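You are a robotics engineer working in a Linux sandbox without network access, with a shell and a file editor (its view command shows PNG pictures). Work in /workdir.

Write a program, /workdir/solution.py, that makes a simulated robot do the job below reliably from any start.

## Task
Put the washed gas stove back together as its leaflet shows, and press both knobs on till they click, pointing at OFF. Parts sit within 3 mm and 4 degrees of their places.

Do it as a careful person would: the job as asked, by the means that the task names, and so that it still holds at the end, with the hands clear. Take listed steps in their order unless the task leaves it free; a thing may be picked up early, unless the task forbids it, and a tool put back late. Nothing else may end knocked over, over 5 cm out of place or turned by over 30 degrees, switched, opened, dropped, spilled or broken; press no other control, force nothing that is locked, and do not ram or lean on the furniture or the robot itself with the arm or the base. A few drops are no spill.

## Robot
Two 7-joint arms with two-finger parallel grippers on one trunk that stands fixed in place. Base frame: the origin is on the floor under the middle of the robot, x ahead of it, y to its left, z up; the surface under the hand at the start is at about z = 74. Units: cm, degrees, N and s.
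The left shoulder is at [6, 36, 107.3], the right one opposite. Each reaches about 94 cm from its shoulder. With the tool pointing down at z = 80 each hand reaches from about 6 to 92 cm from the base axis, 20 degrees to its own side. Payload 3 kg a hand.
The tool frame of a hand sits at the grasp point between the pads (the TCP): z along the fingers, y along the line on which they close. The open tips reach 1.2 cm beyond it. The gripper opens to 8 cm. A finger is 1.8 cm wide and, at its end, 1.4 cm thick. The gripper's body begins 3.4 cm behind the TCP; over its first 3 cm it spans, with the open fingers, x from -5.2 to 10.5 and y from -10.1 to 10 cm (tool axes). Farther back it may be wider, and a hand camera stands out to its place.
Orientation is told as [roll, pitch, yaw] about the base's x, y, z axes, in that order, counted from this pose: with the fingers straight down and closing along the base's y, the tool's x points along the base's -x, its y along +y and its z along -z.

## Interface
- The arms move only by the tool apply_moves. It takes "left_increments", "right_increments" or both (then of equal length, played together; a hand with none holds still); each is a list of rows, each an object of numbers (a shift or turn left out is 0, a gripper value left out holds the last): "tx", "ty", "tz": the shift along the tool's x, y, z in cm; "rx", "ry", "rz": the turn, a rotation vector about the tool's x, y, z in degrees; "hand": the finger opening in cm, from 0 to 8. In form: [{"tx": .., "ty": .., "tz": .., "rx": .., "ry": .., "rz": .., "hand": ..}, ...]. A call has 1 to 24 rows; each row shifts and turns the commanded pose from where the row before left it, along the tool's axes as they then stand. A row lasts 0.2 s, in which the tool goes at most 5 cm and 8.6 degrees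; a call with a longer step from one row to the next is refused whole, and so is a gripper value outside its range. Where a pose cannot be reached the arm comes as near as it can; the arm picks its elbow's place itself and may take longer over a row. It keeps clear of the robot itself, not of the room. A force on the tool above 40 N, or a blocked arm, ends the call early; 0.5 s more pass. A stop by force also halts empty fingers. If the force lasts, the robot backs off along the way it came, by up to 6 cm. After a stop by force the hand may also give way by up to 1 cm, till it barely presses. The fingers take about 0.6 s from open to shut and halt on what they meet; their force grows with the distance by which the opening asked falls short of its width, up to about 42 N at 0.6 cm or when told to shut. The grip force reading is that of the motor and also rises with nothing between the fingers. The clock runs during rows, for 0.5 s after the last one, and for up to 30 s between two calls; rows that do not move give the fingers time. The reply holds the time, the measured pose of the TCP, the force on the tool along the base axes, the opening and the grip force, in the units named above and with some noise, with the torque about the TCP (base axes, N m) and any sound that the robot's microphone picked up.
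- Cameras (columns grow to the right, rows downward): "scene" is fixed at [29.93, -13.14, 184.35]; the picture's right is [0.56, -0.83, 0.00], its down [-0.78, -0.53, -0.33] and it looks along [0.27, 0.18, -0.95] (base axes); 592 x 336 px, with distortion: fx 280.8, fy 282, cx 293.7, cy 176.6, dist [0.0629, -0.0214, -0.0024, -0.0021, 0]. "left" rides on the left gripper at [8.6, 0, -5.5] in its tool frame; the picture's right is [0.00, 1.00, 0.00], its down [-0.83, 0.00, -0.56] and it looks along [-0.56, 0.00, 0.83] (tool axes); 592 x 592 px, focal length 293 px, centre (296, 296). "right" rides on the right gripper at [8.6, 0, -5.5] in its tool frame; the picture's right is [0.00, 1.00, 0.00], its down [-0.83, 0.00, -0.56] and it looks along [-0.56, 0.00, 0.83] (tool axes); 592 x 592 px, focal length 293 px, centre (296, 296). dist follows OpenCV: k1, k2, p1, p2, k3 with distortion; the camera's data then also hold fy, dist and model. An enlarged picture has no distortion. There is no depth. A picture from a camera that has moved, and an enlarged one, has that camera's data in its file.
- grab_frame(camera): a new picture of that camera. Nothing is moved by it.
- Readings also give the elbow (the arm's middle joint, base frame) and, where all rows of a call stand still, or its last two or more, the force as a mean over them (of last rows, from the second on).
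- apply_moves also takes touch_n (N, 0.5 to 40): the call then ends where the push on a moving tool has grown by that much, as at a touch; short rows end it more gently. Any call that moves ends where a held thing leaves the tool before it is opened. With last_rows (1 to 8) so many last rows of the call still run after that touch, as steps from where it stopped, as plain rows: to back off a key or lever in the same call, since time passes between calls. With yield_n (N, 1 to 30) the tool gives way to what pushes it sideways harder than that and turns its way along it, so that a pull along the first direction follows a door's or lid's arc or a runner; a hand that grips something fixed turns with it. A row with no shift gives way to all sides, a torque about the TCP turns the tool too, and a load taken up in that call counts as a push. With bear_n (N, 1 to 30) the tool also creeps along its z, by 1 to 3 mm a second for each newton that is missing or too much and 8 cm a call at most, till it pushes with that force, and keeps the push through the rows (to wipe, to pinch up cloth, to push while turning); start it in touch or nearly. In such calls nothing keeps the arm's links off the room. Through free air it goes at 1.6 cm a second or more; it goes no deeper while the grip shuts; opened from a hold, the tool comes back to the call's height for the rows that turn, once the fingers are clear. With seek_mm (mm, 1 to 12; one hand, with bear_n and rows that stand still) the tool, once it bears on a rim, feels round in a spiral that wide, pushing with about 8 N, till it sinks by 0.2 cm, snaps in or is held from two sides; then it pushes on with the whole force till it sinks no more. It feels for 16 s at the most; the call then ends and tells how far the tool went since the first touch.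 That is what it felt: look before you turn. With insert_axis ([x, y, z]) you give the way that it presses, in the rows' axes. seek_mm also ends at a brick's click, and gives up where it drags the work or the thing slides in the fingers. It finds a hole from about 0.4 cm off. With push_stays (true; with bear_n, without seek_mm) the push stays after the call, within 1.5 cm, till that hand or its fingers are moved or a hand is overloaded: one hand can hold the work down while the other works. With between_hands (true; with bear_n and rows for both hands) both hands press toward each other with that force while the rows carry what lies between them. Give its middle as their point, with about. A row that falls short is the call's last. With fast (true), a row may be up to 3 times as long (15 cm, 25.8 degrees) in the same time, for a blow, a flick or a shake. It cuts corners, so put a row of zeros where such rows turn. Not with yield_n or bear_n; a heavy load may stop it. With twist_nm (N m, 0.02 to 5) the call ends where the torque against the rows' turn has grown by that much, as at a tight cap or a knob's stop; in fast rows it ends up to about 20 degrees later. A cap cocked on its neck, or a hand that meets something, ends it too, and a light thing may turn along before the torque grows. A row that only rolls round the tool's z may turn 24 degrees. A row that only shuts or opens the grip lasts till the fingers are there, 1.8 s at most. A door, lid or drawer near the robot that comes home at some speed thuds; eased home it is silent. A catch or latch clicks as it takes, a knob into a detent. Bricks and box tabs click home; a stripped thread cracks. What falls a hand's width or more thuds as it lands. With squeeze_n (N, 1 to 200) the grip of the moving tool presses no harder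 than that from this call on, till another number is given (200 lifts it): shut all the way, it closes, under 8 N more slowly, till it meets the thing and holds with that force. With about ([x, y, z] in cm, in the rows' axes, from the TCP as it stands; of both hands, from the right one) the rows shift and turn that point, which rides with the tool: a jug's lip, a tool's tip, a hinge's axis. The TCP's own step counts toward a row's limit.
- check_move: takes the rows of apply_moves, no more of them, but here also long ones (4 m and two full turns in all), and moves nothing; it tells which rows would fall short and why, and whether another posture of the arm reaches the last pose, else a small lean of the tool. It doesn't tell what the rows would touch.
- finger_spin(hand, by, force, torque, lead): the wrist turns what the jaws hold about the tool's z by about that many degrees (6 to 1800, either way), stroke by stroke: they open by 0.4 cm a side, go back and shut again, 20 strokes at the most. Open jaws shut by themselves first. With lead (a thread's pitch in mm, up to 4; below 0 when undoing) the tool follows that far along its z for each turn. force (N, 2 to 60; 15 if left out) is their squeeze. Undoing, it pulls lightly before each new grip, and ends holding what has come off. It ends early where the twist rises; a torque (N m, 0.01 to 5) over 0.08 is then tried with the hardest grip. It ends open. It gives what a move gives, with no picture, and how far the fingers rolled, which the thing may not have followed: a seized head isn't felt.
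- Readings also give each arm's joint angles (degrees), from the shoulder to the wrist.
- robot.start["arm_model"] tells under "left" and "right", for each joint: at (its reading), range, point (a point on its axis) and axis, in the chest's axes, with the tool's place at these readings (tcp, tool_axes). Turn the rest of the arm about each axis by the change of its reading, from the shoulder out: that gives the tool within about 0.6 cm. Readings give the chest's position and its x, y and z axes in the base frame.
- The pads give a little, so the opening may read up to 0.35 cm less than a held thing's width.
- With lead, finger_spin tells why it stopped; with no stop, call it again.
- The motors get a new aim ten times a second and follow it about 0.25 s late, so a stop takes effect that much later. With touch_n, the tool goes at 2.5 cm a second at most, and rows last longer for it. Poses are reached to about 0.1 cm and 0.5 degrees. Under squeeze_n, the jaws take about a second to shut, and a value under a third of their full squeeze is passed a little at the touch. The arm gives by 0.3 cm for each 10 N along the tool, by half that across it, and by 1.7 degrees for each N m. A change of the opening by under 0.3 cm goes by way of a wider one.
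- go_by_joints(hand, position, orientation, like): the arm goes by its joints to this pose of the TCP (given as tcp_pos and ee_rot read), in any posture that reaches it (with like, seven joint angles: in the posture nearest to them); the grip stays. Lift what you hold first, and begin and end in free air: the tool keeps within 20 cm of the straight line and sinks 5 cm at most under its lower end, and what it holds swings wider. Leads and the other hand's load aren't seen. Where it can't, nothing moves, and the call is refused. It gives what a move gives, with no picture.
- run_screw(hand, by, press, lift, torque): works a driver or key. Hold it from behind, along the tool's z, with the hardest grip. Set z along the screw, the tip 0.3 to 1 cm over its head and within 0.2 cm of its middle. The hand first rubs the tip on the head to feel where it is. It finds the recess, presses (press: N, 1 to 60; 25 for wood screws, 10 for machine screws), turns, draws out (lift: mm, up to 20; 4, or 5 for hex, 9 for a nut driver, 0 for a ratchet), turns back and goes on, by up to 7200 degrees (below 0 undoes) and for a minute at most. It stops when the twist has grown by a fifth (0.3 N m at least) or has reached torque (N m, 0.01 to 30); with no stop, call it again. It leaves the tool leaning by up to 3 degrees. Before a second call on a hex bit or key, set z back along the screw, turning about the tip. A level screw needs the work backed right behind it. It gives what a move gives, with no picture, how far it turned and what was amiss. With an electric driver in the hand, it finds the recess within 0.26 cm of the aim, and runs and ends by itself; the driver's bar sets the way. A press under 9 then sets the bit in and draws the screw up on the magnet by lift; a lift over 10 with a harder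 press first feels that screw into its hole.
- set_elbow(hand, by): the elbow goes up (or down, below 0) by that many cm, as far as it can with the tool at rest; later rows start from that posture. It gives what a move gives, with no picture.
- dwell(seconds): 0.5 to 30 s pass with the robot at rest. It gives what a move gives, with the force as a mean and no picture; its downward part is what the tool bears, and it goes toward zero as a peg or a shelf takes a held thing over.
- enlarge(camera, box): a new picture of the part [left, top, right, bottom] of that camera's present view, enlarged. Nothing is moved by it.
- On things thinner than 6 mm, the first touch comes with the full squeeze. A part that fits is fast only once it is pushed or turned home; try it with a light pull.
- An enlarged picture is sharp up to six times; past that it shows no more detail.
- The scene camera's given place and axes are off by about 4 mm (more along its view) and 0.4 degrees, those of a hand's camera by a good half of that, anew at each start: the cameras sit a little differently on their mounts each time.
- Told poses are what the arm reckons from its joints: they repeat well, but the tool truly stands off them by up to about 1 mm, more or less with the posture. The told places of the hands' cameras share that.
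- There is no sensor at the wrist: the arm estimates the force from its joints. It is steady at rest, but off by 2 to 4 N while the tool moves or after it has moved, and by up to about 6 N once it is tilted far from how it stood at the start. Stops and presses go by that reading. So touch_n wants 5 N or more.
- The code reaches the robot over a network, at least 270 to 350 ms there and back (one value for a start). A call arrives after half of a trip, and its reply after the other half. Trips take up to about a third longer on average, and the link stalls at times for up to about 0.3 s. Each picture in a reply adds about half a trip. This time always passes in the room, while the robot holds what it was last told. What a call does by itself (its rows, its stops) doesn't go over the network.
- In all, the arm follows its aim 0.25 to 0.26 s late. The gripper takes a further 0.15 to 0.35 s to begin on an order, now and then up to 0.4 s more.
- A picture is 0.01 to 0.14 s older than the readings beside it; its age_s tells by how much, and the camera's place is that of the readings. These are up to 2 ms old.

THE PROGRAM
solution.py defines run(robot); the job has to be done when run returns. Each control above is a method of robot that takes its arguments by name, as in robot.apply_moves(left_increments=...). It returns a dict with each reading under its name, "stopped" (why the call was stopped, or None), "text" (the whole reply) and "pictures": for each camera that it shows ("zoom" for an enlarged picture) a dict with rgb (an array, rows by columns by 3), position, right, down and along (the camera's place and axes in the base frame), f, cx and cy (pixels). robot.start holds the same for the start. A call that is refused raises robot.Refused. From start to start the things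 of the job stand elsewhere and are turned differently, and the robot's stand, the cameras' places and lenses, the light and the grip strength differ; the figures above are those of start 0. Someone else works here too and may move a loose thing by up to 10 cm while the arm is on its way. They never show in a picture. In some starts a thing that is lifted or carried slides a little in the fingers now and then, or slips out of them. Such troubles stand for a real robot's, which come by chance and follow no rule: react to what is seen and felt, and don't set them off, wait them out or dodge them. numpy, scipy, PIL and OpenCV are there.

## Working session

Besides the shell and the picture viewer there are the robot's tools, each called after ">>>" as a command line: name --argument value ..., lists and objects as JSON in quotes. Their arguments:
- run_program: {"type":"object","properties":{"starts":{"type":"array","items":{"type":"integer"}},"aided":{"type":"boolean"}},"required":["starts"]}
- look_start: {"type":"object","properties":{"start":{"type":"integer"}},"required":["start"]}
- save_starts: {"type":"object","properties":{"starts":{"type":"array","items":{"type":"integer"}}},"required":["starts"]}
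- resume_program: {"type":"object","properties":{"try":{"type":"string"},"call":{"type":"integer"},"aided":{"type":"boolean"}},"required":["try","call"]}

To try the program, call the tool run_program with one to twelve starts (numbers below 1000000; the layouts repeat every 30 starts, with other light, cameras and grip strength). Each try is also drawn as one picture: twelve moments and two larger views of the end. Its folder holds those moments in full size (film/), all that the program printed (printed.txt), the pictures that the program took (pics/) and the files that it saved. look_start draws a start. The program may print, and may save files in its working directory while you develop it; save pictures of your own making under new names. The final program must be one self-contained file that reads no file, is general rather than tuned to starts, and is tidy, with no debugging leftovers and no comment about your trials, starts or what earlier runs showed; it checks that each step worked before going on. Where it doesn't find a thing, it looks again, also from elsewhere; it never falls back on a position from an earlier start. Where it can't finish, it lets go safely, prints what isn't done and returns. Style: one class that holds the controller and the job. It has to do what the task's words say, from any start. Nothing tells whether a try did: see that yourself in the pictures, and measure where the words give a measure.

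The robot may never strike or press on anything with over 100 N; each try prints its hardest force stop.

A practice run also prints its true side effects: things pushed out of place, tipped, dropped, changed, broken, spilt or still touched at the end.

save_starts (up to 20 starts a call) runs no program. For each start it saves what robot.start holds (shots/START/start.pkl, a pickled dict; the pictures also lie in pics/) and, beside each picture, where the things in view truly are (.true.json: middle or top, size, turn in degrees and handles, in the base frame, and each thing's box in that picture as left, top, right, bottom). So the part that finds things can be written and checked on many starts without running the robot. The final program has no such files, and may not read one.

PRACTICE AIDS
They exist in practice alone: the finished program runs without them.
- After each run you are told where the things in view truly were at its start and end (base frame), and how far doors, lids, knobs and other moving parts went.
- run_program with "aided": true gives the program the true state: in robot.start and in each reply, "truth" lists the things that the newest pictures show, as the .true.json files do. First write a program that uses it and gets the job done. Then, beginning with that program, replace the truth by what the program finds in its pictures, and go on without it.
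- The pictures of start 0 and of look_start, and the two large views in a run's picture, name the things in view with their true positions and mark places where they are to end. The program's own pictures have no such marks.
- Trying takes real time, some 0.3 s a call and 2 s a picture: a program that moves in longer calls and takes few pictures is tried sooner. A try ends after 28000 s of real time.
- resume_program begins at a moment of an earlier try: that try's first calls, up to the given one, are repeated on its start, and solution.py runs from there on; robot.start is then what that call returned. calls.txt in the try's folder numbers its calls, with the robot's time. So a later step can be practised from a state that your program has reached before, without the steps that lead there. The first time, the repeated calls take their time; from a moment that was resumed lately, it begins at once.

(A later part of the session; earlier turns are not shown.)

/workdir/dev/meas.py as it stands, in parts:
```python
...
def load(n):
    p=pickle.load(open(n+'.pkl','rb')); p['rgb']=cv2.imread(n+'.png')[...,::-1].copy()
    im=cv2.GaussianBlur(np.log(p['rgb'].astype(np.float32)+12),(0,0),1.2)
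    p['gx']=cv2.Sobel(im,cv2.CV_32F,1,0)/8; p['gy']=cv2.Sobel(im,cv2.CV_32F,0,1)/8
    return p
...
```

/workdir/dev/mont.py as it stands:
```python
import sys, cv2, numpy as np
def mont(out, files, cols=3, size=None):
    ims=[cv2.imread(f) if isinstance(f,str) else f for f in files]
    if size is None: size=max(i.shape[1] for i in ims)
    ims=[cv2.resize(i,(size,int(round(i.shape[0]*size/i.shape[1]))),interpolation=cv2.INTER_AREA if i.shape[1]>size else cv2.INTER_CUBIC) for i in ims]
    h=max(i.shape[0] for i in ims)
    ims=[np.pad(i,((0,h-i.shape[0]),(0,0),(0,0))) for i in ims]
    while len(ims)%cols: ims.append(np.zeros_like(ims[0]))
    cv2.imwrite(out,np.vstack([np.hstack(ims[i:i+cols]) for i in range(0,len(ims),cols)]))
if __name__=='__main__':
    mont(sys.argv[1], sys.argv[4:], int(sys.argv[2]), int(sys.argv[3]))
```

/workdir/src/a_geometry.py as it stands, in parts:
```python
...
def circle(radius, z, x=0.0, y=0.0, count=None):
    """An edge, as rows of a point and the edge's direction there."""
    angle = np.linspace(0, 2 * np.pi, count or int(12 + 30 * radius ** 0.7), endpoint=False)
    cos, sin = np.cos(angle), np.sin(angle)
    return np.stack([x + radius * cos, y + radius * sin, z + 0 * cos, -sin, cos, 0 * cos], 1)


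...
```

```bash
cd /workdir && cat dev/tail.py dev/stage.py dev/sg.sh dev/ev.sh dev/lg.sh && cat dev/mock.py
```

```text
# ======== development only
import pickle as _pk, time as _time, sys as _sys, traceback as _tb
_NAMES = {'drip ring': 'drip ring', 'burner base': 'burner base', 'flame ring': 'brass flame ring', 'ring cover': 'burner ring cover', 'crown': 'brass crown', 'crown cover': 'crown cover', 'pan support': 'pan support', 'knob': 'stove knob', 'stove': 'gas stove'}
_J = SimpleNamespace(job=None, calls=0, views=0, log=open('log.txt', 'w'), truth=[], fits=[])
def _p(*a):
    print('[%d %.0fs]' % (_J.calls, _J.job.state['t']), *a, file=_J.log, flush=True)
def _f(T):
    return '(%.2f %.2f %.2f h%.1f l%.1f)' % (*T[:3, 3], heading(T), lean(T))
def _t(name, T=None):
    c = [t for t in _J.truth if t['name'] == _NAMES.get(name)]
    if T is not None: c = sorted(c, key=lambda t: norm(np.array(t['centre']) - T[:3, 3]))[:1]
    return ' '.join('TRUE %s h%d l%d foot %.1f' % (t['centre'], wrap(t['yaw'] + 90), t['tilt'], t['foot_top_z'][0]) for t in c)
cv2.setNumThreads(1)
_fit = fit
def fit(things, views, spread, others=(), pivot=None):
    r = _fit(things, views, spread, others, pivot)
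    who = _sys._getframe(1).f_code.co_name
    if who == '<genexpr>': who = 'inspect'
    if who not in ('spot', 'spot_fallen') or r[1] > 0.4:
        _p('   fit', len(_J.fits), who, things[0][0].name, [v.id for v in views], _f(things[0][1]), '->', _f(r[0]), 'q%.2f' % r[1], _t(things[0][0].name, r[0]))
        _J.fits.append(dict(who=who, things=[(s.name, p) for s, p in things], views=[v.id for v in views], cams=[v.camera for v in views], spread=spread, others=[(s.name, p) for s, p in others], pivot=pivot, result=r))
    return r
_mv = make_view
def make_view(picture, mount, tool, width):
    v = _mv(picture, mount, tool, width); v.id = _J.views; _J.views += 1; _J.last = v
    _pk.dump(dict(picture={k: x for k, x in picture.items() if k != 'rgb'}, mount=mount, tool=tool, width=width, truth=_J.truth, call=_J.calls), open('v%03d.pkl' % v.id, 'wb'))
    return v
class Dev(StoveJob):
    def act(self, control, **k):
        before = self.state
        r = super().act(control, **k); _J.calls += 1
        if 'truth' in r: _J.truth = r['truth']
        if control == 'go_by_joints': _p('  JOINTS', k['hand'], before[k['hand'] + '_joint angles'], '->', r[k['hand'] + '_joint angles'], r[k['hand'] + '_tcp_pos'])
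        if r.get('stopped') or r.get('heard') or 'short' in r['text']:
            h = 'left' if 'left_increments' in k else 'right'
            _p('  !', control, (r.get('stopped') or '')[:110], 'heard', r.get('heard'), [l[:160] for l in r['text'].split('\n') if 'short' in l], r.get(h + '_tcp_pos'), r.get(h + '_ft_force'), 'w', r.get(h + '_width'))
        return r
    def travel(self, hand, goal, width=None, load=None):
        r = super().travel(hand, goal, width, load)
        if not r: _p('  travel failed', hand, _f(goal @ DOWN), _f(self.tool(hand) @ DOWN), self.state[hand + '_joint angles'], self.strain(hand, goal))
        return r
    def in_hand(self, hand, part, held):
        r = super().in_hand(hand, part, held)
        _p('   held', _f(self.tool(hand) @ r), _t(part.name, self.tool(hand) @ r), 'change', _f(inv(held) @ r))
        return r
def _wrap(name):
    def f(self, *a, **k):
        t0 = _time.process_time()
        r = getattr(StoveJob, name)(self, *a, **k)
        def s(x):
            if isinstance(x, np.ndarray) and x.shape == (4, 4): return _f(x if x[2, 2] > 0 else x @ DOWN)
            if isinstance(x, SimpleNamespace): return getattr(x, 'name', 'view')
            if isinstance(x, (tuple, list)): return '[' + ' '.join(s(y) for y in x) + ']'
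            if isinstance(x, (float, np.ndarray)): return str(np.round(x, 2))
            return str(x)
        extra = ''
        if a and isinstance(a[0], str) and a[0] in SIDE and name in ('pick', 'lower', 'line_up', 'let_go'):
            extra = 'tool %s w %.2f J %s' % (_f(self.tool(a[0]) @ DOWN), self.width(a[0]), np.round(self.state[a[0] + '_joint angles']).astype(int).tolist())
        if name == 'calibrate': extra = '%s mount %s %s' % (_f(self.stove[a[0]]), self.mount[a[0]][:3, 3].round(2), rotation_of(self.mount[a[0]]).round(2))
        _p(name.upper(), *[s(x) for x in a[:2]], '=>', s(r), extra, 'cpu %.0f' % (_time.process_time() - t0))
        return r
    setattr(Dev, name, f)
for _n in ('find_stove', 'calibrate', 'find', 'look_for', 'survey', 'plan', 'pick', 'line_up', 'lower', 'let_go', 'check', 'fit_part', 'put', 'turn_over', 'take', 'bring', 'plan_pass', 'put_down'):
    if hasattr(StoveJob, _n): _wrap(_n)
def run(robot):
    _J.job = Dev(robot)
    try:
        _J.job.run()
    finally:
        import resource; _p('memory', resource.getrusage(0).ru_maxrss // 1000, 'cpu', _time.process_time())
        _pk.dump(_J.fits, open('fits.pkl', 'wb'))
        _pk.dump({k: getattr(_J.job, k) for k in ('mount', 'stove', 'clutter', 'shoulder')}, open('job.pkl', 'wb'))


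# ======== development only: staged drops
class Staged(Dev):
    countdown = None
    def __init__(self, robot):
        super().__init__(robot)
        self.rng = np.random.default_rng(SEED + int(abs(robot.start['pictures']['scene']['position'][0]) * 1e3))
        self.done = set()
    def line_up(self, hand, part, target, held):
        key = len(self.placed)
        if key not in self.done and self.rng.random() < RATE:
            self.done.add(key)
            if MODE == 'carry':
                self.countdown = int(self.rng.integers(3, 22))
            else:
                return self.flip(hand, part, held)
        self.done.add(key)
        r = super().line_up(hand, part, target, held)
        self.countdown = None
        return r
    def play(self, hand, rows, **options):
        if self.countdown is not None:
            if self.countdown < len(rows) - 2:
                k, self.countdown = self.countdown, None
                rows = [dict(r) for r in rows[:k + 4]]
                rows[k]['hand'] = min(8, self.width(hand) + 1.5)
                r = super().play(hand, rows, **options)
                _p('STAGED drop in row', k, r[hand + '_tcp_pos'])
                super().play(hand, [{'tz': 0.0}] * 3)
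                super().play(hand, [{'hand': 0.0}, {'tz': 0.0}])
                return dict(self.state, stopped='staged')
            self.countdown -= len(rows) - 2
        return super().play(hand, rows, **options)
Dev = Staged
#!/bin/bash
# staged-run summary
for d in /workdir/runs/$1*; do echo "== $d"; grep -E "STAGED|LOOK_FOR|PLAN|BRING|TURN_OVER|CHECK|TAKE.*None|LOWER.*False|PUT_DOWN|failed|left the tool|heard [^Ns]|blocked|over 40|SURVEY|memory|short|fit [0-9]+ take" $d/log.txt | grep -v -E "^\[[0-9] |^\[1[0-9] " | sed -E 's/ +cpu [0-9]+$//; s/ +fit [0-9]+ take [a-z ]+\[.*TRUE/        true/' | cut -c1-${2:-150}; done
#!/bin/bash
# events of a run
for d in /workdir/runs/$1*; do echo "== $d"; grep -E "PICK.*None|CHECK.*None|LOOK_FOR.*None|LOWER.*False|LINE_UP.*None|failed|JOINTS|left the tool|heard [^Ns]|blocked|over 40|SURVEY|memory|short" $d/log.txt | grep -v -E "^\[[0-9] |^\[10 " | cut -c1-${2:-190}; done
#!/bin/bash
# short log of a run
cut -c1-${2:-200} /workdir/runs/$1*/log.txt | grep -v -e " spot " -e " calibrate " -e SURVEY -e "LET_GO" -e "^.* FIND " -e "find_stove"
"""Kinematic mock with truth in place of vision: catches logic errors only."""
exec(open('/workdir/dev/load.py').read())
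rng=np.random.default_rng(int(sys.argv[2]))
P=float(sys.argv[3])
class R:
    class Refused(Exception): pass
    def __init__(s,i):
        s.start=pickle.load(open(f'/workdir/shots/{i}/start.pkl','rb'))
        s.things=[[NAMES[t['name']],true_pose(t)] for t in truth_of(i) if t['name'] in NAMES]
        s.st=[p for a,p in s.things if a is STOVE][0]
        j=StoveJob(s); s.T={h:j.tool(h) for h in SIDE}; s.w={h:8. for h in SIDE}; s.held={h:None for h in SIDE}; s.t=0; s.n=0
    def reply(s,stopped=None,heard=None):
        r=dict(stopped=stopped,text='',heard=heard,t=s.t,pictures={})
        for h in SIDE:
            r[h+'_tcp_pos']=s.T[h][:3,3].tolist(); r[h+'_ee_rot']=Rotation.from_matrix((s.T[h]@DOWN)[:3,:3]).as_euler('xyz',degrees=True).tolist()
            r[h+'_width']=s.w[h]; r[h+'_finger_force']=40 if s.held[h] else 0; r[h+'_ft_force']=[0,0,0]; r[h+'_joint angles']=[0]*7; r[h+'_elbow']=s.start[h+'_elbow']
        return r
    def drop(s,th):
        tip=rng.choice([0,15,90,180] if th[0].radius<3 else [0,15,180,180]) 
        a=spin(rng.uniform(0,360))@frame(turn=(0,tip,0))@spin(rng.uniform(0,360))
        a[:2,3]=th[1][:2,3]+rng.normal(size=2)*2
        sk=moved(a,th[0].skin); H=surface_heights(sk[:,:2],[tuple(t) for t in s.things if t is not th],74.)
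        a[2,3]=(H-sk[:,2]).max(); th[1]=a; print('     DROP',th[0].name,F(a))
    def apply_moves(s,left_increments=None,right_increments=None,**k):
        s.n+=1; heard=None
        for h,rows in (('left',left_increments),('right',right_increments)):
            if not rows: continue
            assert len(rows)<=24
            for r in rows:
                d=[r.get(x,0) for x in ('tx','ty','tz')]; t=[r.get(x,0) for x in ('rx','ry','rz')]
                assert norm(d)<=5 and norm(t)<=8.6,(d,t)
                s.T[h]=s.T[h]@frame(d,t); s.t+=.2
                if 'hand' in r:
                    assert 0<=r['hand']<=8
                    if r['hand']==0:
                        c=min(s.things,key=lambda th:distance_to(th[0],th[1],s.T[h][None,:3,3]+.6*s.T[h][:3,2])[0] if th[0] is not STOVE else 9)
                        s.held[h]=(c,inv(s.T[h])@c[1]); s.w[h]=c[0].width if s.held[h][1][2,2]<0 else c[0].under[2]
                    else:
                        s.w[h]=r['hand']
                        if s.held[h]:
                            th=s.held[h][0]; s.held[h]=None
                            if s.held[OTHER[h]]: print('   passed',th[0].name,F(s.T[h]@DOWN),F(s.T[OTHER[h]]@DOWN),s.T[h][:3,0].round(1),s.T[OTHER[h]][:3,0].round(1))
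                            for p,at in STEPS:
                                if p is th[0] and norm((s.st@at-th[1])[:3,3])<p.slide+.7: th[1][:3,3]=(s.st@at)[:3,3]
                if s.held[h]:
                    th=s.held[h][0]; th[1]=s.T[h]@s.held[h][1]
                    if k.get('touch_n',0)>15: heard='snap'
                    elif rng.random()<P/40:
                        s.held[h]=None; s.w[h]=0; s.drop(th); return s.reply('left the tool')
        return s.reply(None,heard)
    def go_by_joints(s,hand,position,orientation,like=None):
        T=frame(position); T[:3,:3]=Rotation.from_euler('xyz',orientation,degrees=True).as_matrix(); s.T[hand]=T@DOWN
        if s.held[hand]: s.held[hand][0][1]=s.T[hand]@s.held[hand][1]
        return s.reply()
    def grab_frame(s,camera): return dict(pictures={camera:camera},stopped=None,text='')
    def enlarge(s,camera,box):
        assert 0<=box[0]<box[2]<=592 and 0<=box[1]<box[3]<=592,box
        return dict(pictures={'zoom':camera},stopped=None,text='')
r=R(int(sys.argv[1]))
def make_view(picture,mount,tool,width): return SimpleNamespace(camera=tool@CAMERA,told=tool@CAMERA,open=np.ones((592,592),np.uint8),f=293,centre=np.array([296,296.]))
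def stereo_points(a,b): return np.zeros((0,3))
def without(v,s): return v
def colour_fits(*a): return True
def best_turn(s,p,v,per,blur=2): return p
def pointed(p,v): return p
def ported(p,v,o): return p
def appeared(a,b,l): return [p[:3,3] for s,p in r.things]
def mine(shape): return [p for a,p in r.things if a.name==shape.name or (shape is BURNER and a is STOVE)]
def scan(shape,view,att,low,high,others=(),count=6): return [p for p in mine(shape) if lean(p)<3 and p[2,3]<74.4 and (p[:2,3]>low).all() and (p[:2,3]<high).all()]
def rummage(shape,views,point,solids,floor,reach=9): return [p for p in mine(shape) if norm(p[:2,3]-point[:2])<reach]
def fit(things,views,spread,others=(),pivot=None):
    s,p=things[0]; q=min(mine(s),key=lambda q:norm(q[:3,3]-p[:3,3]))
    if norm(q[:3,3]-p[:3,3])>1 or lean(inv(p)@q)>12: return p,.1
    return (q if getattr(s,'period',1) else q@spin(-heading(inv(p)@q))),.8
class J(StoveJob):
    def calibrate(s,h): return True
    def plan(s,part,pose,*a,**k):
        x=super().plan(part,pose,*a,**k); print('plan',part.name,F(pose),len(a[0].poses if a[0] else []),x[0],x[0] and F(x[1]@DOWN),flush=True); return x
J(r).run(); print(r.n,r.t)
```

```bash
cd /workdir && ls runs/011_start15 | grep -v '^v[0-9]' ; for s in 13 14 15 16 17 18; do echo "== $s"; grep -E "STAGED|TURN_OVER| FIND |over 40|limit" runs/011_start$s/log.txt | sed -E 's/ +cpu [0-9]+$//' | grep -v -E "FIND [a-z ]+ \[\] " | cut -c1-170; done
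```

```text
calls.txt
film
film.png
fits.pkl
job.pkl
log.txt
pics
printed.txt
solution.py
== 13
[54 148s] STAGED drop in row 15 [60.67, -0.16, 85.67]
[73 192s] STAGED drop in row 13 [69.28, 2.16, 87.28]
[91 241s] FIND burner base [[65.24  1.16 84.99] [74.46 25.16 73.96]] => (65.71 2.21 82.86 h0.9 l15.1)
[119 307s] STAGED drop in row 1 [73.22, 22.95, 87.89]
[135 356s] FIND flame ring [[76.17 25.32 85.72] [90.1  36.83 73.97]] => (79.26 31.41 74.07 h136.2 l0.3)
[163 427s] STAGED drop in row 9 [68.6, -6.74, 88.58]
[218 629s] FIND ring cover [[65.39 -5.5  87.21] [ 66.16 -28.13  74.1 ]] => (65.83 -14.28 78.58 h-88.1 l76.2)
[235 683s] FIND ring cover [[ 65.83 -14.28  78.58]] => (63.95 -14.03 78.78 h-92.5 l82.0)
[249 739s] FIND ring cover [[ 63.95 -14.03  78.78]] => (63.92 -14.03 78.78 h-93.0 l81.8)
[263 793s] FIND ring cover [[ 63.92 -14.03  78.78]] => (63.97 -14.02 78.70 h-92.2 l81.5)
[281 853s] FIND ring cover [[ 63.97 -14.02  78.7 ]] => (64.49 -14.77 78.21 h-89.4 l65.0)
[312 933s] STAGED drop in row 12 [68.05, -5.11, 90.39]
[345 1039s] FIND crown [[68.02 -5.11 86.84] [ 80.75 -35.8   74.02]] => (56.47 -26.85 76.12 h-52.9 l89.9)
[374 1116s] STAGED drop in row 13 [66.02, -5.77, 89.34]
[389 1163s] FIND crown cover [[65.99 -5.73 87.71] [ 69.64 -42.28  74.07]] => (67.11 -16.00 74.10 h0.2 l0.2)
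[403 1211s] FIND crown cover [[ 67.11 -16.    74.1 ]] => (63.80 -20.80 74.11 h90.7 l0.3)
[432 1295s] STAGED drop in row 14 [68.35, 3.76, 91.7]
[452 1368s] FIND pan support [[64.59  0.1  86.94] [ 42.91 -29.62  74.  ]] => (61.01 -4.86 83.56 h-100.1 l13.5)
[488 1469s] STAGED drop in row 14 [51.13, 14.09, 87.4]
[505 1529s] FIND knob [[51.14 14.1  85.22] [33.64 29.75 73.97]] => (47.34 17.59 74.03 h-25.8 l0.8)
[537 1619s] STAGED drop in row 6 [41.09, 30.08, 87.45]
[551 1664s] FIND knob [[41.06 30.09 85.2 ] [38.66 37.23 73.97]] => (40.62 36.62 75.94 h-140.4 l78.5)
[567 1720s]   ! apply_moves stopped in row 4 (left hand): the force on the tool passed its limit at 43 N (the readings are from after the  heard None [] [49.12, -13.07, 9
[582 1763s] TURN_OVER left knob => None
[604 1846s] FIND knob [[40.62 36.62 75.94]] => (48.03 5.22 74.13 h-36.9 l1.4)
== 14
[54 154s] STAGED drop in row 13 [60.67, -0.26, 86.45]
[73 197s] STAGED drop in row 6 [75.86, 16.75, 88.17]
[87 240s] FIND burner base [[72.74 14.02 85.82] [79.05 24.75 73.71]] => (77.61 21.81 73.72 h135.0 l0.2)
[157 421s] STAGED drop in row 4 [71.18, -28.45, 90.31]
[171 462s] FIND crown [[ 71.19 -28.39  86.77] [ 72.51 -35.02  73.97]] => (72.62 -34.82 73.96 h177.3 l0.4)
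[198 538s] STAGED drop in row 16 [65.29, 1.28, 89.2]
[229 634s] STAGED drop in row 11 [57.5, -0.09, 91.77]
[243 694s] FIND pan support [[60.51 -4.39 86.92] [ 39.17 -28.04  73.85]] => (55.06 -10.94 79.15 h-117.7 l33.4)
[272 774s] STAGED drop in row 5 [50.23, 19.41, 87.11]
[287 822s] FIND knob [[50.23 19.45 84.91] [46.42 27.37 73.75]] => (46.79 26.52 73.83 h-33.0 l1.5)
[321 913s] STAGED drop in row 5 [69.61, 36.75, 91.05]
[387 1170s] FIND knob [[69.6  36.71 88.94] [71.26 41.28 73.73]] => (71.03 17.89 75.71 h-99.0 l79.8)
== 15
[60 184s] FIND drip ring [[51.89 16.51 73.69]] => (50.69 21.65 73.75 h0.4 l0.6)
[67 207s] STAGED drop in row 15 [65.71, -7.8, 87.49]
[87 268s] FIND drip ring [[70.3  -9.01 85.2 ] [50.69 21.65 73.75]] => (68.74 -5.98 82.56 h-92.4 l9.2)
[116 354s] STAGED drop in row 18 [66.69, -7.01, 86.04]
[136 407s] STAGED drop in row 16 [66.46, -9.95, 87.75]
[155 466s] FIND flame ring [[70.14 -8.98 85.45] [90.44 25.42 73.69]] => (72.17 -6.28 82.78 h-0.6 l16.5)
[202 592s] STAGED drop in row 19 [70.47, -9.06, 90.57]
[221 640s] STAGED drop in row 13 [66.84, -18.45, 89.28]
[235 683s] FIND crown cover [[ 66.77 -18.32  87.64] [ 54.1  -52.49  73.99]] => (52.36 -17.41 74.07 h0.1 l1.5)
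[269 786s] STAGED drop in row 6 [65.43, -29.88, 91.77]
[283 847s] FIND pan support [[ 60.61 -28.08  86.98] [ 58.19 -36.78  73.95]] => (59.07 -33.42 73.95 h6.5 l0.1)
[309 918s]   ! apply_moves stopped in row 5 (left hand): the force on the tool passed its limit at 40 N (the readings are from after the  heard None [] [73.22, 33.88, 77.
[313 929s] STAGED drop in row 16 [58.92, 1.56, 87.42]
[332 988s] FIND knob [[58.98  1.69 85.03] [73.3  33.96 73.71]] => (63.57 8.32 76.07 h-52.3 l0.4)
[346 1035s] TURN_OVER right knob => None
[359 1081s] FIND knob [[63.57  8.32 76.07]] => (63.78 8.30 76.06 h-33.2 l1.0)
[377 1146s] TURN_OVER right knob => None
[390 1192s] FIND knob [[63.78  8.3  76.06]] => (63.91 8.28 76.05 h141.9 l1.0)
[411 1259s]   ! apply_moves stopped in row 5 (left hand): the force on the tool passed its limit at 41 N (the readings are from after the  heard None ['left hand out of r
[417 1273s] TURN_OVER left knob => (-1.49 -0.00 1.80 h127.3 l9.3)
[473 1408s] FIND knob [[ 54.25 -52.42  75.01] [63.91  8.28 76.05]] => (54.23 -52.87 75.92 h-109.2 l82.6)
[492 1467s]   ! apply_moves stopped in row 5 (left hand): the force on the tool passed its limit at 41 N (the readings are from after the  heard None [] [46.7, -4.2, 100.
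[497 1479s] TURN_OVER right knob => (-1.68 0.17 1.78 h-98.2 l22.6)
[521 1552s] FIND knob [[73.25 34.01 73.58] [ 54.23 -52.87  75.92]] => (63.73 29.73 73.67 h-106.2 l1.1)
[553 1632s] STAGED drop in row 5 [62.12, 8.19, 89.13]
[567 1678s] FIND knob [[62.09  8.19 87.02] [73.04 33.04 73.72]] => (64.58 14.21 73.75 h2.2 l0.9)
== 16
[54 158s] STAGED drop in row 20 [69.99, -2.85, 85.83]
[75 208s] STAGED drop in row 2 [69.38, -2.79, 86.15]
[94 250s] STAGED drop in row 3 [78.9, 28.15, 87.7]
[108 290s] FIND flame ring [[81.68 30.7  85.63] [83.18 33.81 73.88]] => (83.06 33.74 73.88 h0.1 l0.1)
[177 475s] STAGED drop in row 11 [66.55, -13.8, 89.12]
[191 516s] FIND crown cover [[ 66.57 -13.8   87.52] [ 69.77 -43.48  74.01]] => (67.15 -21.87 74.07 h-120.8 l0.4)
[220 603s] STAGED drop in row 19 [69.09, -0.24, 89.75]
[241 656s] STAGED drop in row 12 [60.7, 17.16, 87.22]
[257 709s] FIND knob [[60.68 17.21 85.05] [66.94 27.19 73.87]] => (66.03 23.74 73.88 h85.1 l1.0)
[291 802s] STAGED drop in row 9 [47.67, 20.92, 87.32]
[307 853s] FIND knob [[47.66 20.86 85.08] [44.36 40.14 73.86]] => (46.48 27.96 73.85 h107.1 l1.3)
== 17
[54 151s] STAGED drop in row 19 [62.56, 25.58, 87.59]
[68 196s] FIND drip ring [[58.39 23.28 85.52] [58.44 23.41 73.85]] => (58.29 23.39 73.94 h0.1 l0.6)
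[95 266s] STAGED drop in row 11 [69.49, -2.04, 88.14]
[114 321s] FIND burner base [[65.53 -3.19 85.88] [75.54 24.13 73.82]] => (68.88 6.10 82.05 h-44.5 l6.4)
[146 400s] STAGED drop in row 5 [84.51, 23.04, 87.81]
[160 441s] FIND flame ring [[86.75 26.04 85.69] [92.56 34.17 73.82]] => (91.96 32.99 73.89 h45.7 l0.2)
[193 525s] STAGED drop in row 0 [68.76, -4.93, 88.43]
[212 573s] STAGED drop in row 16 [65.53, -4.01, 98.52]
[230 620s] FIND crown [[65.51 -4.08 94.87] [ 75.26 -38.24  73.98]] => (66.75 -9.02 83.40 h-75.4 l74.0)
[258 693s] STAGED drop in row 9 [79.75, -44.75, 99.43]
[272 733s] FIND crown cover [[ 79.77 -44.77  97.58] [ 87.7  -45.73  74.  ]] => (81.28 -44.91 74.11 h149.7 l0.4)
[300 818s] STAGED drop in row 18 [61.74, -7.77, 109.82]
[318 882s] FIND pan support [[ 65.4   -4.06 105.08] [ 56.01 -32.64  73.96]] => (63.36 -4.37 81.97 h13.1 l3.4)
[347 959s] STAGED drop in row 14 [54.79, 21.83, 87.25]
[364 1010s] FIND knob [[54.73 21.84 85.04] [55.64 37.15 73.83]] => (54.75 22.95 73.85 h80.9 l1.6)
[407 1122s] STAGED drop in row 6 [45.34, 2.79, 87.26]
[436 1219s] FIND knob [[45.33  2.83 85.17] [40.67 11.5  73.85]] => (48.54 15.81 75.84 h-43.6 l78.6)
[454 1286s] FIND knob [[48.54 15.81 75.84]] => (48.53 15.80 75.93 h-124.6 l78.3)
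== 18
[54 155s] STAGED drop in row 15 [65.79, -5.31, 86.01]
[73 202s] STAGED drop in row 8 [83.69, 20.18, 106.35]
[90 252s] FIND burner base [[ 80.65  17.32 103.94] [82.14 20.5  73.77]] => (81.98 19.69 73.83 h0.0 l0.2)
[119 326s] STAGED drop in row 6 [70.21, 7.5, 107.6]
[135 376s] FIND flame ring [[ 73.7    9.03 105.55] [81.08 38.59 73.8 ]] => (75.85 16.71 73.82 h-121.5 l0.2)
[173 490s] FIND ring cover [[ 72.26 -27.88  73.96]] => (69.47 -33.66 73.97 h134.7 l0.4)
[180 510s] STAGED drop in row 10 [73.66, -8.41, 88.48]
[196 561s] FIND ring cover [[70.21 -7.26 86.96] [ 69.47 -33.66  73.97]] => (70.01 -15.77 81.56 h-0.0 l1.8)
[223 630s] STAGED drop in row 12 [70.72, -4.9, 90.38]
[276 817s] FIND crown [[70.73 -4.87 86.68] [ 85.68 -35.04  73.87]] => (74.64 -12.67 81.88 h-1.3 l11.6)
[303 891s] STAGED drop in row 16 [70.08, -3.89, 89.2]
[321 940s] FIND crown cover [[70.04 -3.93 87.49] [ 73.71 -42.35  73.91]] => (70.16 -5.81 84.77 h-178.8 l1.8)
[348 1021s] STAGED drop in row 17 [74.05, -0.38, 91.78]
[366 1086s] FIND pan support [[70.32 -4.01 86.94] [ 49.62 -37.49  73.85]] => (70.07 -4.80 81.82 h-90.4 l2.9)
[394 1159s] STAGED drop in row 8 [53.04, 18.73, 87.17]
[409 1208s] FIND knob [[53.04 18.77 84.94] [43.9  37.23 73.79]] => (48.82 27.28 73.75 h-6.5 l1.4)
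[443 1295s] STAGED drop in row 3 [65.34, 18.24, 101.22]
[459 1349s] FIND knob [[65.27 18.17 99.  ] [68.87 38.   73.81]] => (66.63 24.72 73.77 h61.4 l1.4)
```

```bash
cd /workdir && for r in 006 007 008 009 010; do grep -H -E "left the tool|PICK.*None|LINE_UP.*None" runs/${r}_*/log.txt | cut -c1-230; done
```

```text
runs/006_start0/log.txt:[47 138s]   ! apply_moves stopped in row 6 (left hand): the held thing left the tool; the commanded pose is now the measured one heard None [] [56.98, 39.61, 79.26] [0.7, 1.9, 0.8] w 0.0
runs/006_start0/log.txt:[47 138s] PICK left drip ring => None tool (56.98 39.61 79.26 h-45.0 l0.2) w 0.00 J [-6, 24, 2, 134, -3, 21, -47] cpu 0
runs/006_start0/log.txt:[119 325s]   ! apply_moves stopped in row 17 (right hand): the held thing left the tool; the commanded pose is now the measured one heard None [] [61.66, 11.13, 88.62] [-0.8, -3.4, -2.1] w 0.0
runs/006_start0/log.txt:[119 325s] LINE_UP right ring cover => None tool (61.66 11.13 88.62 h90.1 l0.4) w 0.00 J [38, 44, 3, 81, -3, 55, -48] cpu 0
runs/008_start0/log.txt:[67 240s] PICK left burner base => None tool (73.25 37.77 79.57 h45.0 l0.4) w 0.00 J [6, 44, -8, 97, 9, 40, 38] cpu 0
runs/008_start0/log.txt:[118 387s] PICK right ring cover => None tool (73.48 -11.53 78.82 h75.1 l0.1) w 0.00 J [21, 51, -2, 83, 2, 45, -56] cpu 0
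runs/008_start0/log.txt:[192 625s]   ! apply_moves stopped in row 11 (left hand): the held thing left the tool; the commanded pose is now the measured one heard None [] [51.13, -18.94, 91.63] [-0.3, -0.1, 0.0] w 0.0
runs/008_start0/log.txt:[192 625s] LINE_UP left pan support => [(5.17 -0.06 4.81 h135.0 l0.2) None] tool (51.13 -18.94 91.63 h-120.4 l0.4) w 0.00 J [36, 40, 19, 86, -15, 57, -61] cpu 0
runs/008_start3/log.txt:[46 179s] PICK left drip ring => None tool (59.90 27.67 79.84 h-60.4 l0.1) w 0.96 J [1, 27, 7, 127, -7, 26, -46] cpu 0
runs/008_start3/log.txt:[234 788s] PICK right pan support => None tool (48.69 -32.10 82.15 h77.4 l0.4) w 2.56 J [26, 12, -18, 150, 10, 19, -79] cpu 0
runs/008_start4/log.txt:[47 183s] PICK left drip ring => None tool (50.81 20.12 79.32 h-59.7 l0.4) w 0.00 J [14, 21, 5, 141, -6, 18, -35] cpu 0
runs/009_start1/log.txt:[120 321s]   ! apply_moves stopped in row 12 (right hand): the held thing left the tool; the commanded pose is now the measured one heard thud [] [75.48, -19.63, 88.41] [-2.9, -0.6, -1.7] w 0.0
runs/009_start1/log.txt:[120 321s] LINE_UP right ring cover => [(0.14 -3.57 1.40 h59.9 l7.9) None] tool (75.48 -19.63 88.41 h66.4 l8.0) w 0.00 J [-14, 44, 32, 91, -20, 47, -44] cpu 0
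runs/009_start6/log.txt:[164 431s]   ! apply_moves stopped in row 6 (right hand): the held thing left the tool; the commanded pose is now the measured one heard None [] [70.79, -26.75, 79.03] [-1.0, -1.0, -0.1] w 0.0
runs/009_start6/log.txt:[164 431s] PICK right crown cover => None tool (70.79 -26.75 79.03 h30.3 l0.4) w 0.00 J [7, 41, 1, 102, -2, 37, -21] cpu 0
runs/009_start7/log.txt:[156 407s] PICK right crown cover => None tool (85.49 -27.75 79.19 h29.9 l16.3) w 5.81 J [-6, 62, 16, 70, -11, 35, -22] cpu 0
runs/010_start10/log.txt:[135 362s]   ! apply_moves stopped in row 9 (right hand): the held thing left the tool; the commanded pose is now the measured one heard None [] [71.06, -36.59, 90.47] [-0.2, 1.0, 1.3] w 0.0
runs/010_start10/log.txt:[135 362s] LINE_UP right crown => [(0.01 0.03 3.58 h29.9 l0.2) None] tool (71.06 -36.59 90.47 h33.4 l0.2) w 0.00 J [-19, 30, 20, 104, -13, 48, -26] cpu 0
runs/010_start10/log.txt:[212 578s] PICK left knob => None tool (48.10 21.08 79.40 h-49.9 l8.0) w 5.27 J [-3, 20, 20, 141, -24, 29, -11] cpu 0
runs/010_start5/log.txt:[56 154s] PICK left drip ring => None tool (43.82 32.38 79.70 h-75.1 l7.9) w 0.86 J [-20, 13, 21, 154, -38, 20, -37] cpu 0
runs/010_start5/log.txt:[75 213s] PICK left drip ring => None tool (42.62 34.60 79.69 h-44.7 l8.3) w 0.81 J [-13, 11, 13, 156, -22, 21, -24] cpu 0
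runs/010_start8/log.txt:[96 251s] PICK left flame ring => None tool (84.98 46.73 81.80 h44.9 l8.4) w 2.79 J [-2, 63, -8, 59, 1, 53, 39] cpu 0
runs/010_start8/log.txt:[111 299s] PICK left flame ring => None tool (83.77 44.04 80.54 h-90.4 l0.1) w 2.84 J [-13, 65, 12, 56, -13, 60, -92] cpu 0
runs/010_start8/log.txt:[261 700s] PICK left knob => None tool (73.66 44.20 80.03 h-76.3 l0.1) w 5.30 J [-20, 46, 15, 94, -16, 42, -74] cpu 0
```

```bash
cd /workdir && cat dev/load.py && python3 - <<'E'
import pickle, numpy as np, cv2
out=[]
for s in (17,18):
    j=pickle.load(open(f'runs/011_start{s}/job.pkl','rb'))
    c=j['clutter']; print(s,len(c),j['stove']['left'][:3,3], 'high', (c[:,2]>84).sum())
    im=np.full((720,900,3),255,np.uint8)
    for p in c[np.argsort(c[:,2])]:
        h=np.clip((p[2]-74)/30,0,1); col=cv2.applyColorMap(np.uint8([[255*h]]),cv2.COLORMAP_JET)[0,0].tolist()
        cv2.circle(im,(int(450-6*p[1]),int(760-6*p[0])),2,col,-1)
    p=j['stove']['left'][:3,3]; cv2.circle(im,(int(450-6*p[1]),int(760-6*p[0])),50,(0,0,0),1)
    out.append(im)
cv2.imwrite('/tmp/cl.png',np.hstack(out))
E
```

```text
import sys, pickle, json, time, glob
exec(open('/workdir/src/a_geometry.py').read()+open('/workdir/src/b_vision.py').read()+open('/workdir/src/c_job.py').read())
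sys.path.insert(0,'/workdir/dev')
from mont import mont
NAMES={'drip ring':DRIP_RING,'burner base':BURNER_BASE,'brass flame ring':FLAME_RING,'burner ring cover':RING_COVER,'brass crown':CROWN,'crown cover':CROWN_COVER,'pan support':SUPPORT,'stove knob':KNOB,'gas stove':STOVE}
BYNAME={s.name:s for s in list(NAMES.values())+[BURNER]}
def F(T): return '(%.2f %.2f %.2f h%.1f l%.1f)' % (*T[:3, 3], heading(T), lean(T))
def true_pose(t):
    s=NAMES[t['name']]; c=t['centre']
    if s is STOVE: return frame((c[0]+.72,c[1],74))
    return frame((c[0],c[1],t['foot_top_z'][0]),(0,0,t['yaw']+90))
def overlay(view,things,others=(),im=None,col=(0,255,0)):
    if im is None:
        im=view.rgb[...,::-1].copy(); im[view.open==0]//=2
    e=visible_edges(view,things,others)
    if len(e):
        for u,v in project(view,e[:,:3]): cv2.circle(im,(int(u*8),int(v*8)),4,col,-1,cv2.LINE_AA,3)
    return im
def pics_of(run):
    return sorted(f for f in glob.glob(run+'/pics/*.png'))
def load_view(run,i):
    d=pickle.load(open(f'{run}/v{i:03d}.pkl','rb'))
    if 'jpg' in d: rgb=cv2.imdecode(d['jpg'],1)[...,::-1].copy()
    else:
        fs=[f for f in pics_of(run) if not f.split('/')[-1].startswith('000_')]
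        rgb=cv2.imread(fs[i])[...,::-1].copy()
    v=make_view(dict(d['picture'],rgb=rgb),d['mount'],d['tool'],d['width']); v.d=d; v.id=i
    return v
def mock_job(start):
    j=StoveJob(SimpleNamespace(start=pickle.load(open(f'/workdir/shots/{start}/start.pkl','rb'))))
    return j
def truth_of(i):
    T=[]
    for c in ('scene','left','right'):
        for t in json.load(open(f'/workdir/shots/{i}/pics/000_{c}.true.json'))['things']:
            if not any(u['name']==t['name'] and norm(np.subtract(u['centre'],t['centre']))<0.5 for u in T): T.append(t)
    return T
def refit(run,k,spread=None):
    f=pickle.load(open(run+'/fits.pkl','rb'))[k]
    vs=[load_view(run,i) for i in f['views']]
    for v,c in zip(vs,f['cams']): v.camera=c
    f['things']=[(BYNAME[n],p) for n,p in f['things']]; f['others']=[(BYNAME[n],p) for n,p in f['others']]
    return f,vs
def crop(v,things,others,r,size=400):
    s,p=things[0]; c=project(v,(p@(0,0,s.height/2,1))[None,:3])[0]; h=v.f*r/norm(v.camera[:3,3]-p[:3,3]); k=size/2/h
    M=np.array([[k,0,size/2-k*c[0]],[0,k,size/2-k*c[1]]])
    im=cv2.warpAffine(v.rgb[...,::-1].copy(),M,(size,size),flags=cv2.INTER_CUBIC)
    e=visible_edges(v,things,others)
    if len(e):
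        for u,w in project(v,e[:,:3])@M[:,:2].T+M[:,2]: cv2.circle(im,(int(u*8),int(w*8)),5,(0,255,0),-1,cv2.LINE_AA,3)
    return im
17 1888 [65.23814739 -4.08497836 73.82224586] high 1145
18 1858 [70.32742552 -4.11379989 73.78772125] high 1028
```

View /tmp/cl.png

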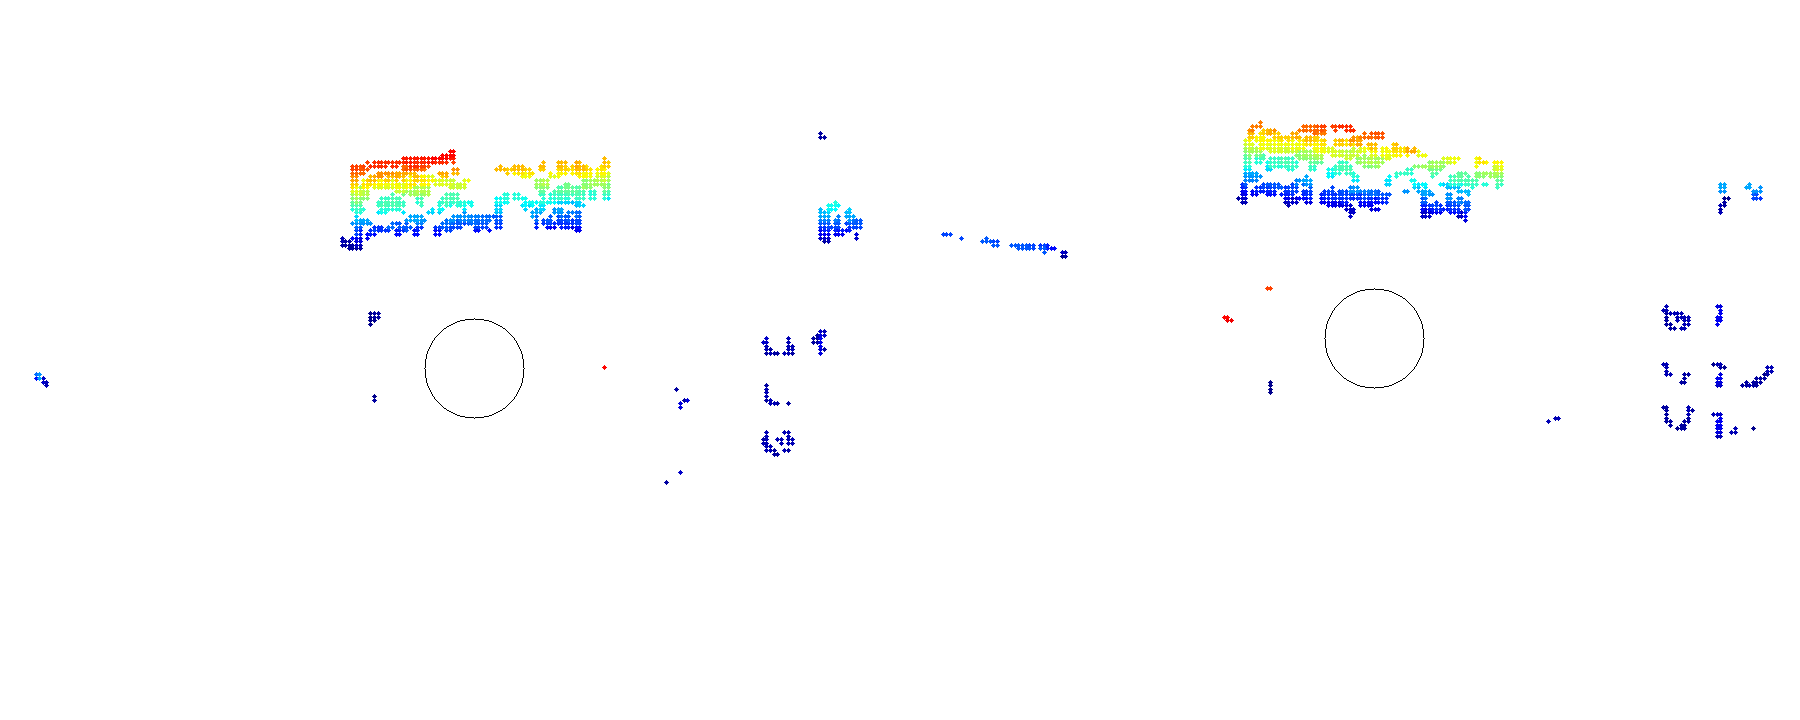

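View /workdir/runs/011_start18/film.png

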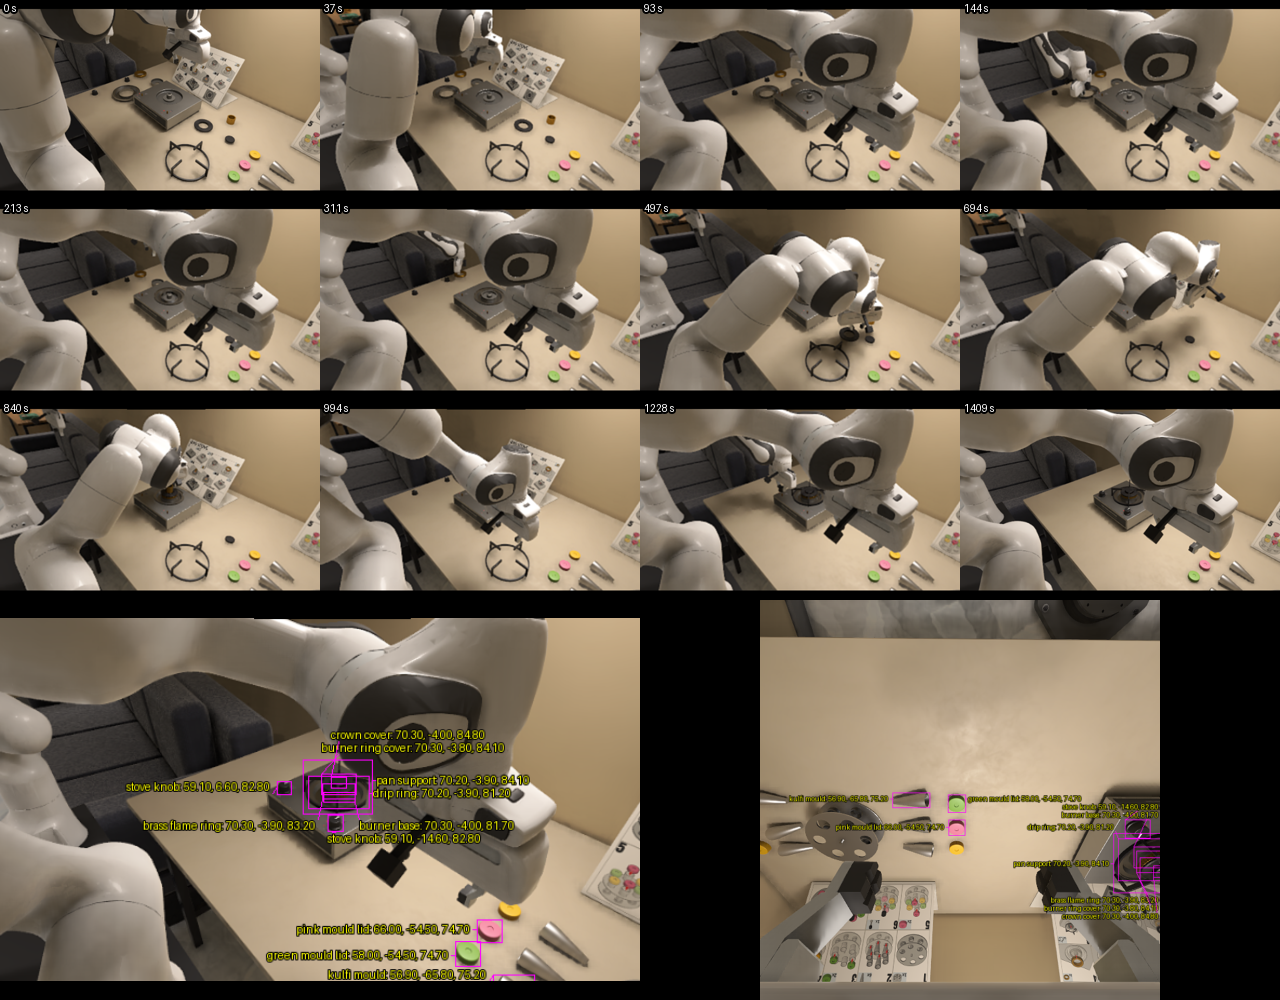

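```bash
cd /workdir && python3 - <<'E'
import pickle, numpy as np, glob
from scipy.spatial import cKDTree
from scipy.sparse.csgraph import connected_components
for f in sorted(glob.glob('runs/0[01][0189]_start*/job.pkl')):
    j=pickle.load(open(f,'rb')); c=j.get('clutter')
    if c is None or not len(c): continue
    t=cKDTree(c); n,l=connected_components(t.sparse_distance_matrix(t,2.0))
    out=[]
    for k in range(n):
        p=c[l==k]
        if p[:,2].max()>82 and len(p)<150: out.append('%d@(%.0f %.0f %.0f-%.0f)'%(len(p),*p.mean(0)[:2],p[:,2].min(),p[:,2].max()))
    print(f.split('/')[1], ' '.join(out))
E
```

```text
008_start0 98@(90 -65 77-85) 2@(98 18 94-94) 4@(99 12 97-97)
008_start3 35@(64 69 75-83) 110@(90 -65 76-86) 4@(91 -19 82-82) 13@(92 13 81-82) 30@(94 -3 83-87) 23@(94 8 84-87) 29@(94 17 86-87) 17@(98 -14 92-94) 3@(97 -5 92-92) 7@(101 -19 97-98)
008_start4 4@(61 -29 98-99) 5@(73 21 100-101) 4@(82 26 89-89) 45@(95 -66 77-85) 26@(97 -63 82-86) 37@(99 -21 82-92) 3@(97 -5 82-83) 5@(98 -17 83-84) 4@(98 -8 84-84) 11@(99 -17 86-88) 35@(101 -9 88-90)
009_start1 49@(64 68 74-83) 2@(74 19 101-102) 126@(89 -64 74-86) 26@(96 -17 92-94) 11@(97 -1 92-94) 4@(99 -24 97-98)
009_start2 55@(91 -63 75-86) 86@(89 -14 76-82) 134@(90 3 74-87) 11@(90 -68 80-83) 2@(93 -7 85-85) 22@(97 -23 89-91) 11@(98 -27 92-94) 2@(99 -30 94-94) 1@(98 -20 94-94) 5@(98 -17 93-94) 1@(98 -13 94-94)
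009_start6 8@(56 -19 92-93) 1@(74 -17 103-103) 28@(90 -66 77-83) 13@(89 -21 82-84) 16@(91 7 84-86) 20@(92 15 84-86) 20@(92 -64 85-86) 77@(94 -1 89-94)
009_start7 4@(77 -40 97-98) 74@(99 -51 76-83) 8@(101 17 85-86) 6@(105 13 91-91) 5@(106 -47 89-89)
010_start10 6@(98 11 86-86) 16@(102 15 91-92)
010_start11 7@(55 -18 91-92) 123@(88 -61 76-83) 5@(92 2 82-82) 17@(92 -63 84-86) 66@(94 13 83-88) 25@(97 19 91-94) 6@(99 -14 93-94) 6@(98 21 94-94)
010_start12 5@(49 -40 82-82) 45@(64 69 74-83) 1@(67 -23 85-85) 2@(75 20 101-101) 75@(90 -63 76-86) 7@(90 -67 82-83) 4@(93 -7 83-86) 8@(94 3 83-85) 22@(98 -19 92-94)
010_start5 133@(91 -12 76-88) 28@(91 -64 79-86) 35@(93 16 85-87) 72@(95 -19 82-93) 4@(93 8 84-85) 1@(93 -6 85-85) 3@(97 17 94-95)
010_start8 4@(73 -18 103-103) 4@(74 19 103-103) 143@(100 -59 74-88) 35@(98 9 77-82) 52@(102 8 83-87) 130@(105 -16 82-94) 13@(103 -1 85-86) 10@(106 -8 89-91) 22@(108 -12 92-94)
010_start9 118@(88 7 74-84) 11@(92 7 84-86) 6@(92 11 86-88) 20@(94 -20 88-90) 22@(97 -17 92-94)
011_start13 117@(89 -63 75-86) 7@(92 -57 83-85) 3@(94 -0 93-93) 4@(94 3 93-94) 22@(96 -4 97-98)
011_start14 54@(91 -64 79-85) 112@(97 -19 83-94) 6@(95 -9 89-89)
011_start15 5@(50 26 82-83) 53@(94 -68 76-83) 2@(92 -7 83-83) 3@(100 -22 92-92)
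011_start16 5@(42 -37 82-82) 114@(90 -64 75-86) 29@(98 -16 92-94)
011_start17 35@(64 68 75-83) 1@(65 -26 100-100) 124@(89 -3 77-82)
011_start18 6@(73 20 100-101) 3@(79 14 98-98) 18@(95 -67 79-83) 15@(95 -62 80-83) 59@(98 1 83-88)
```

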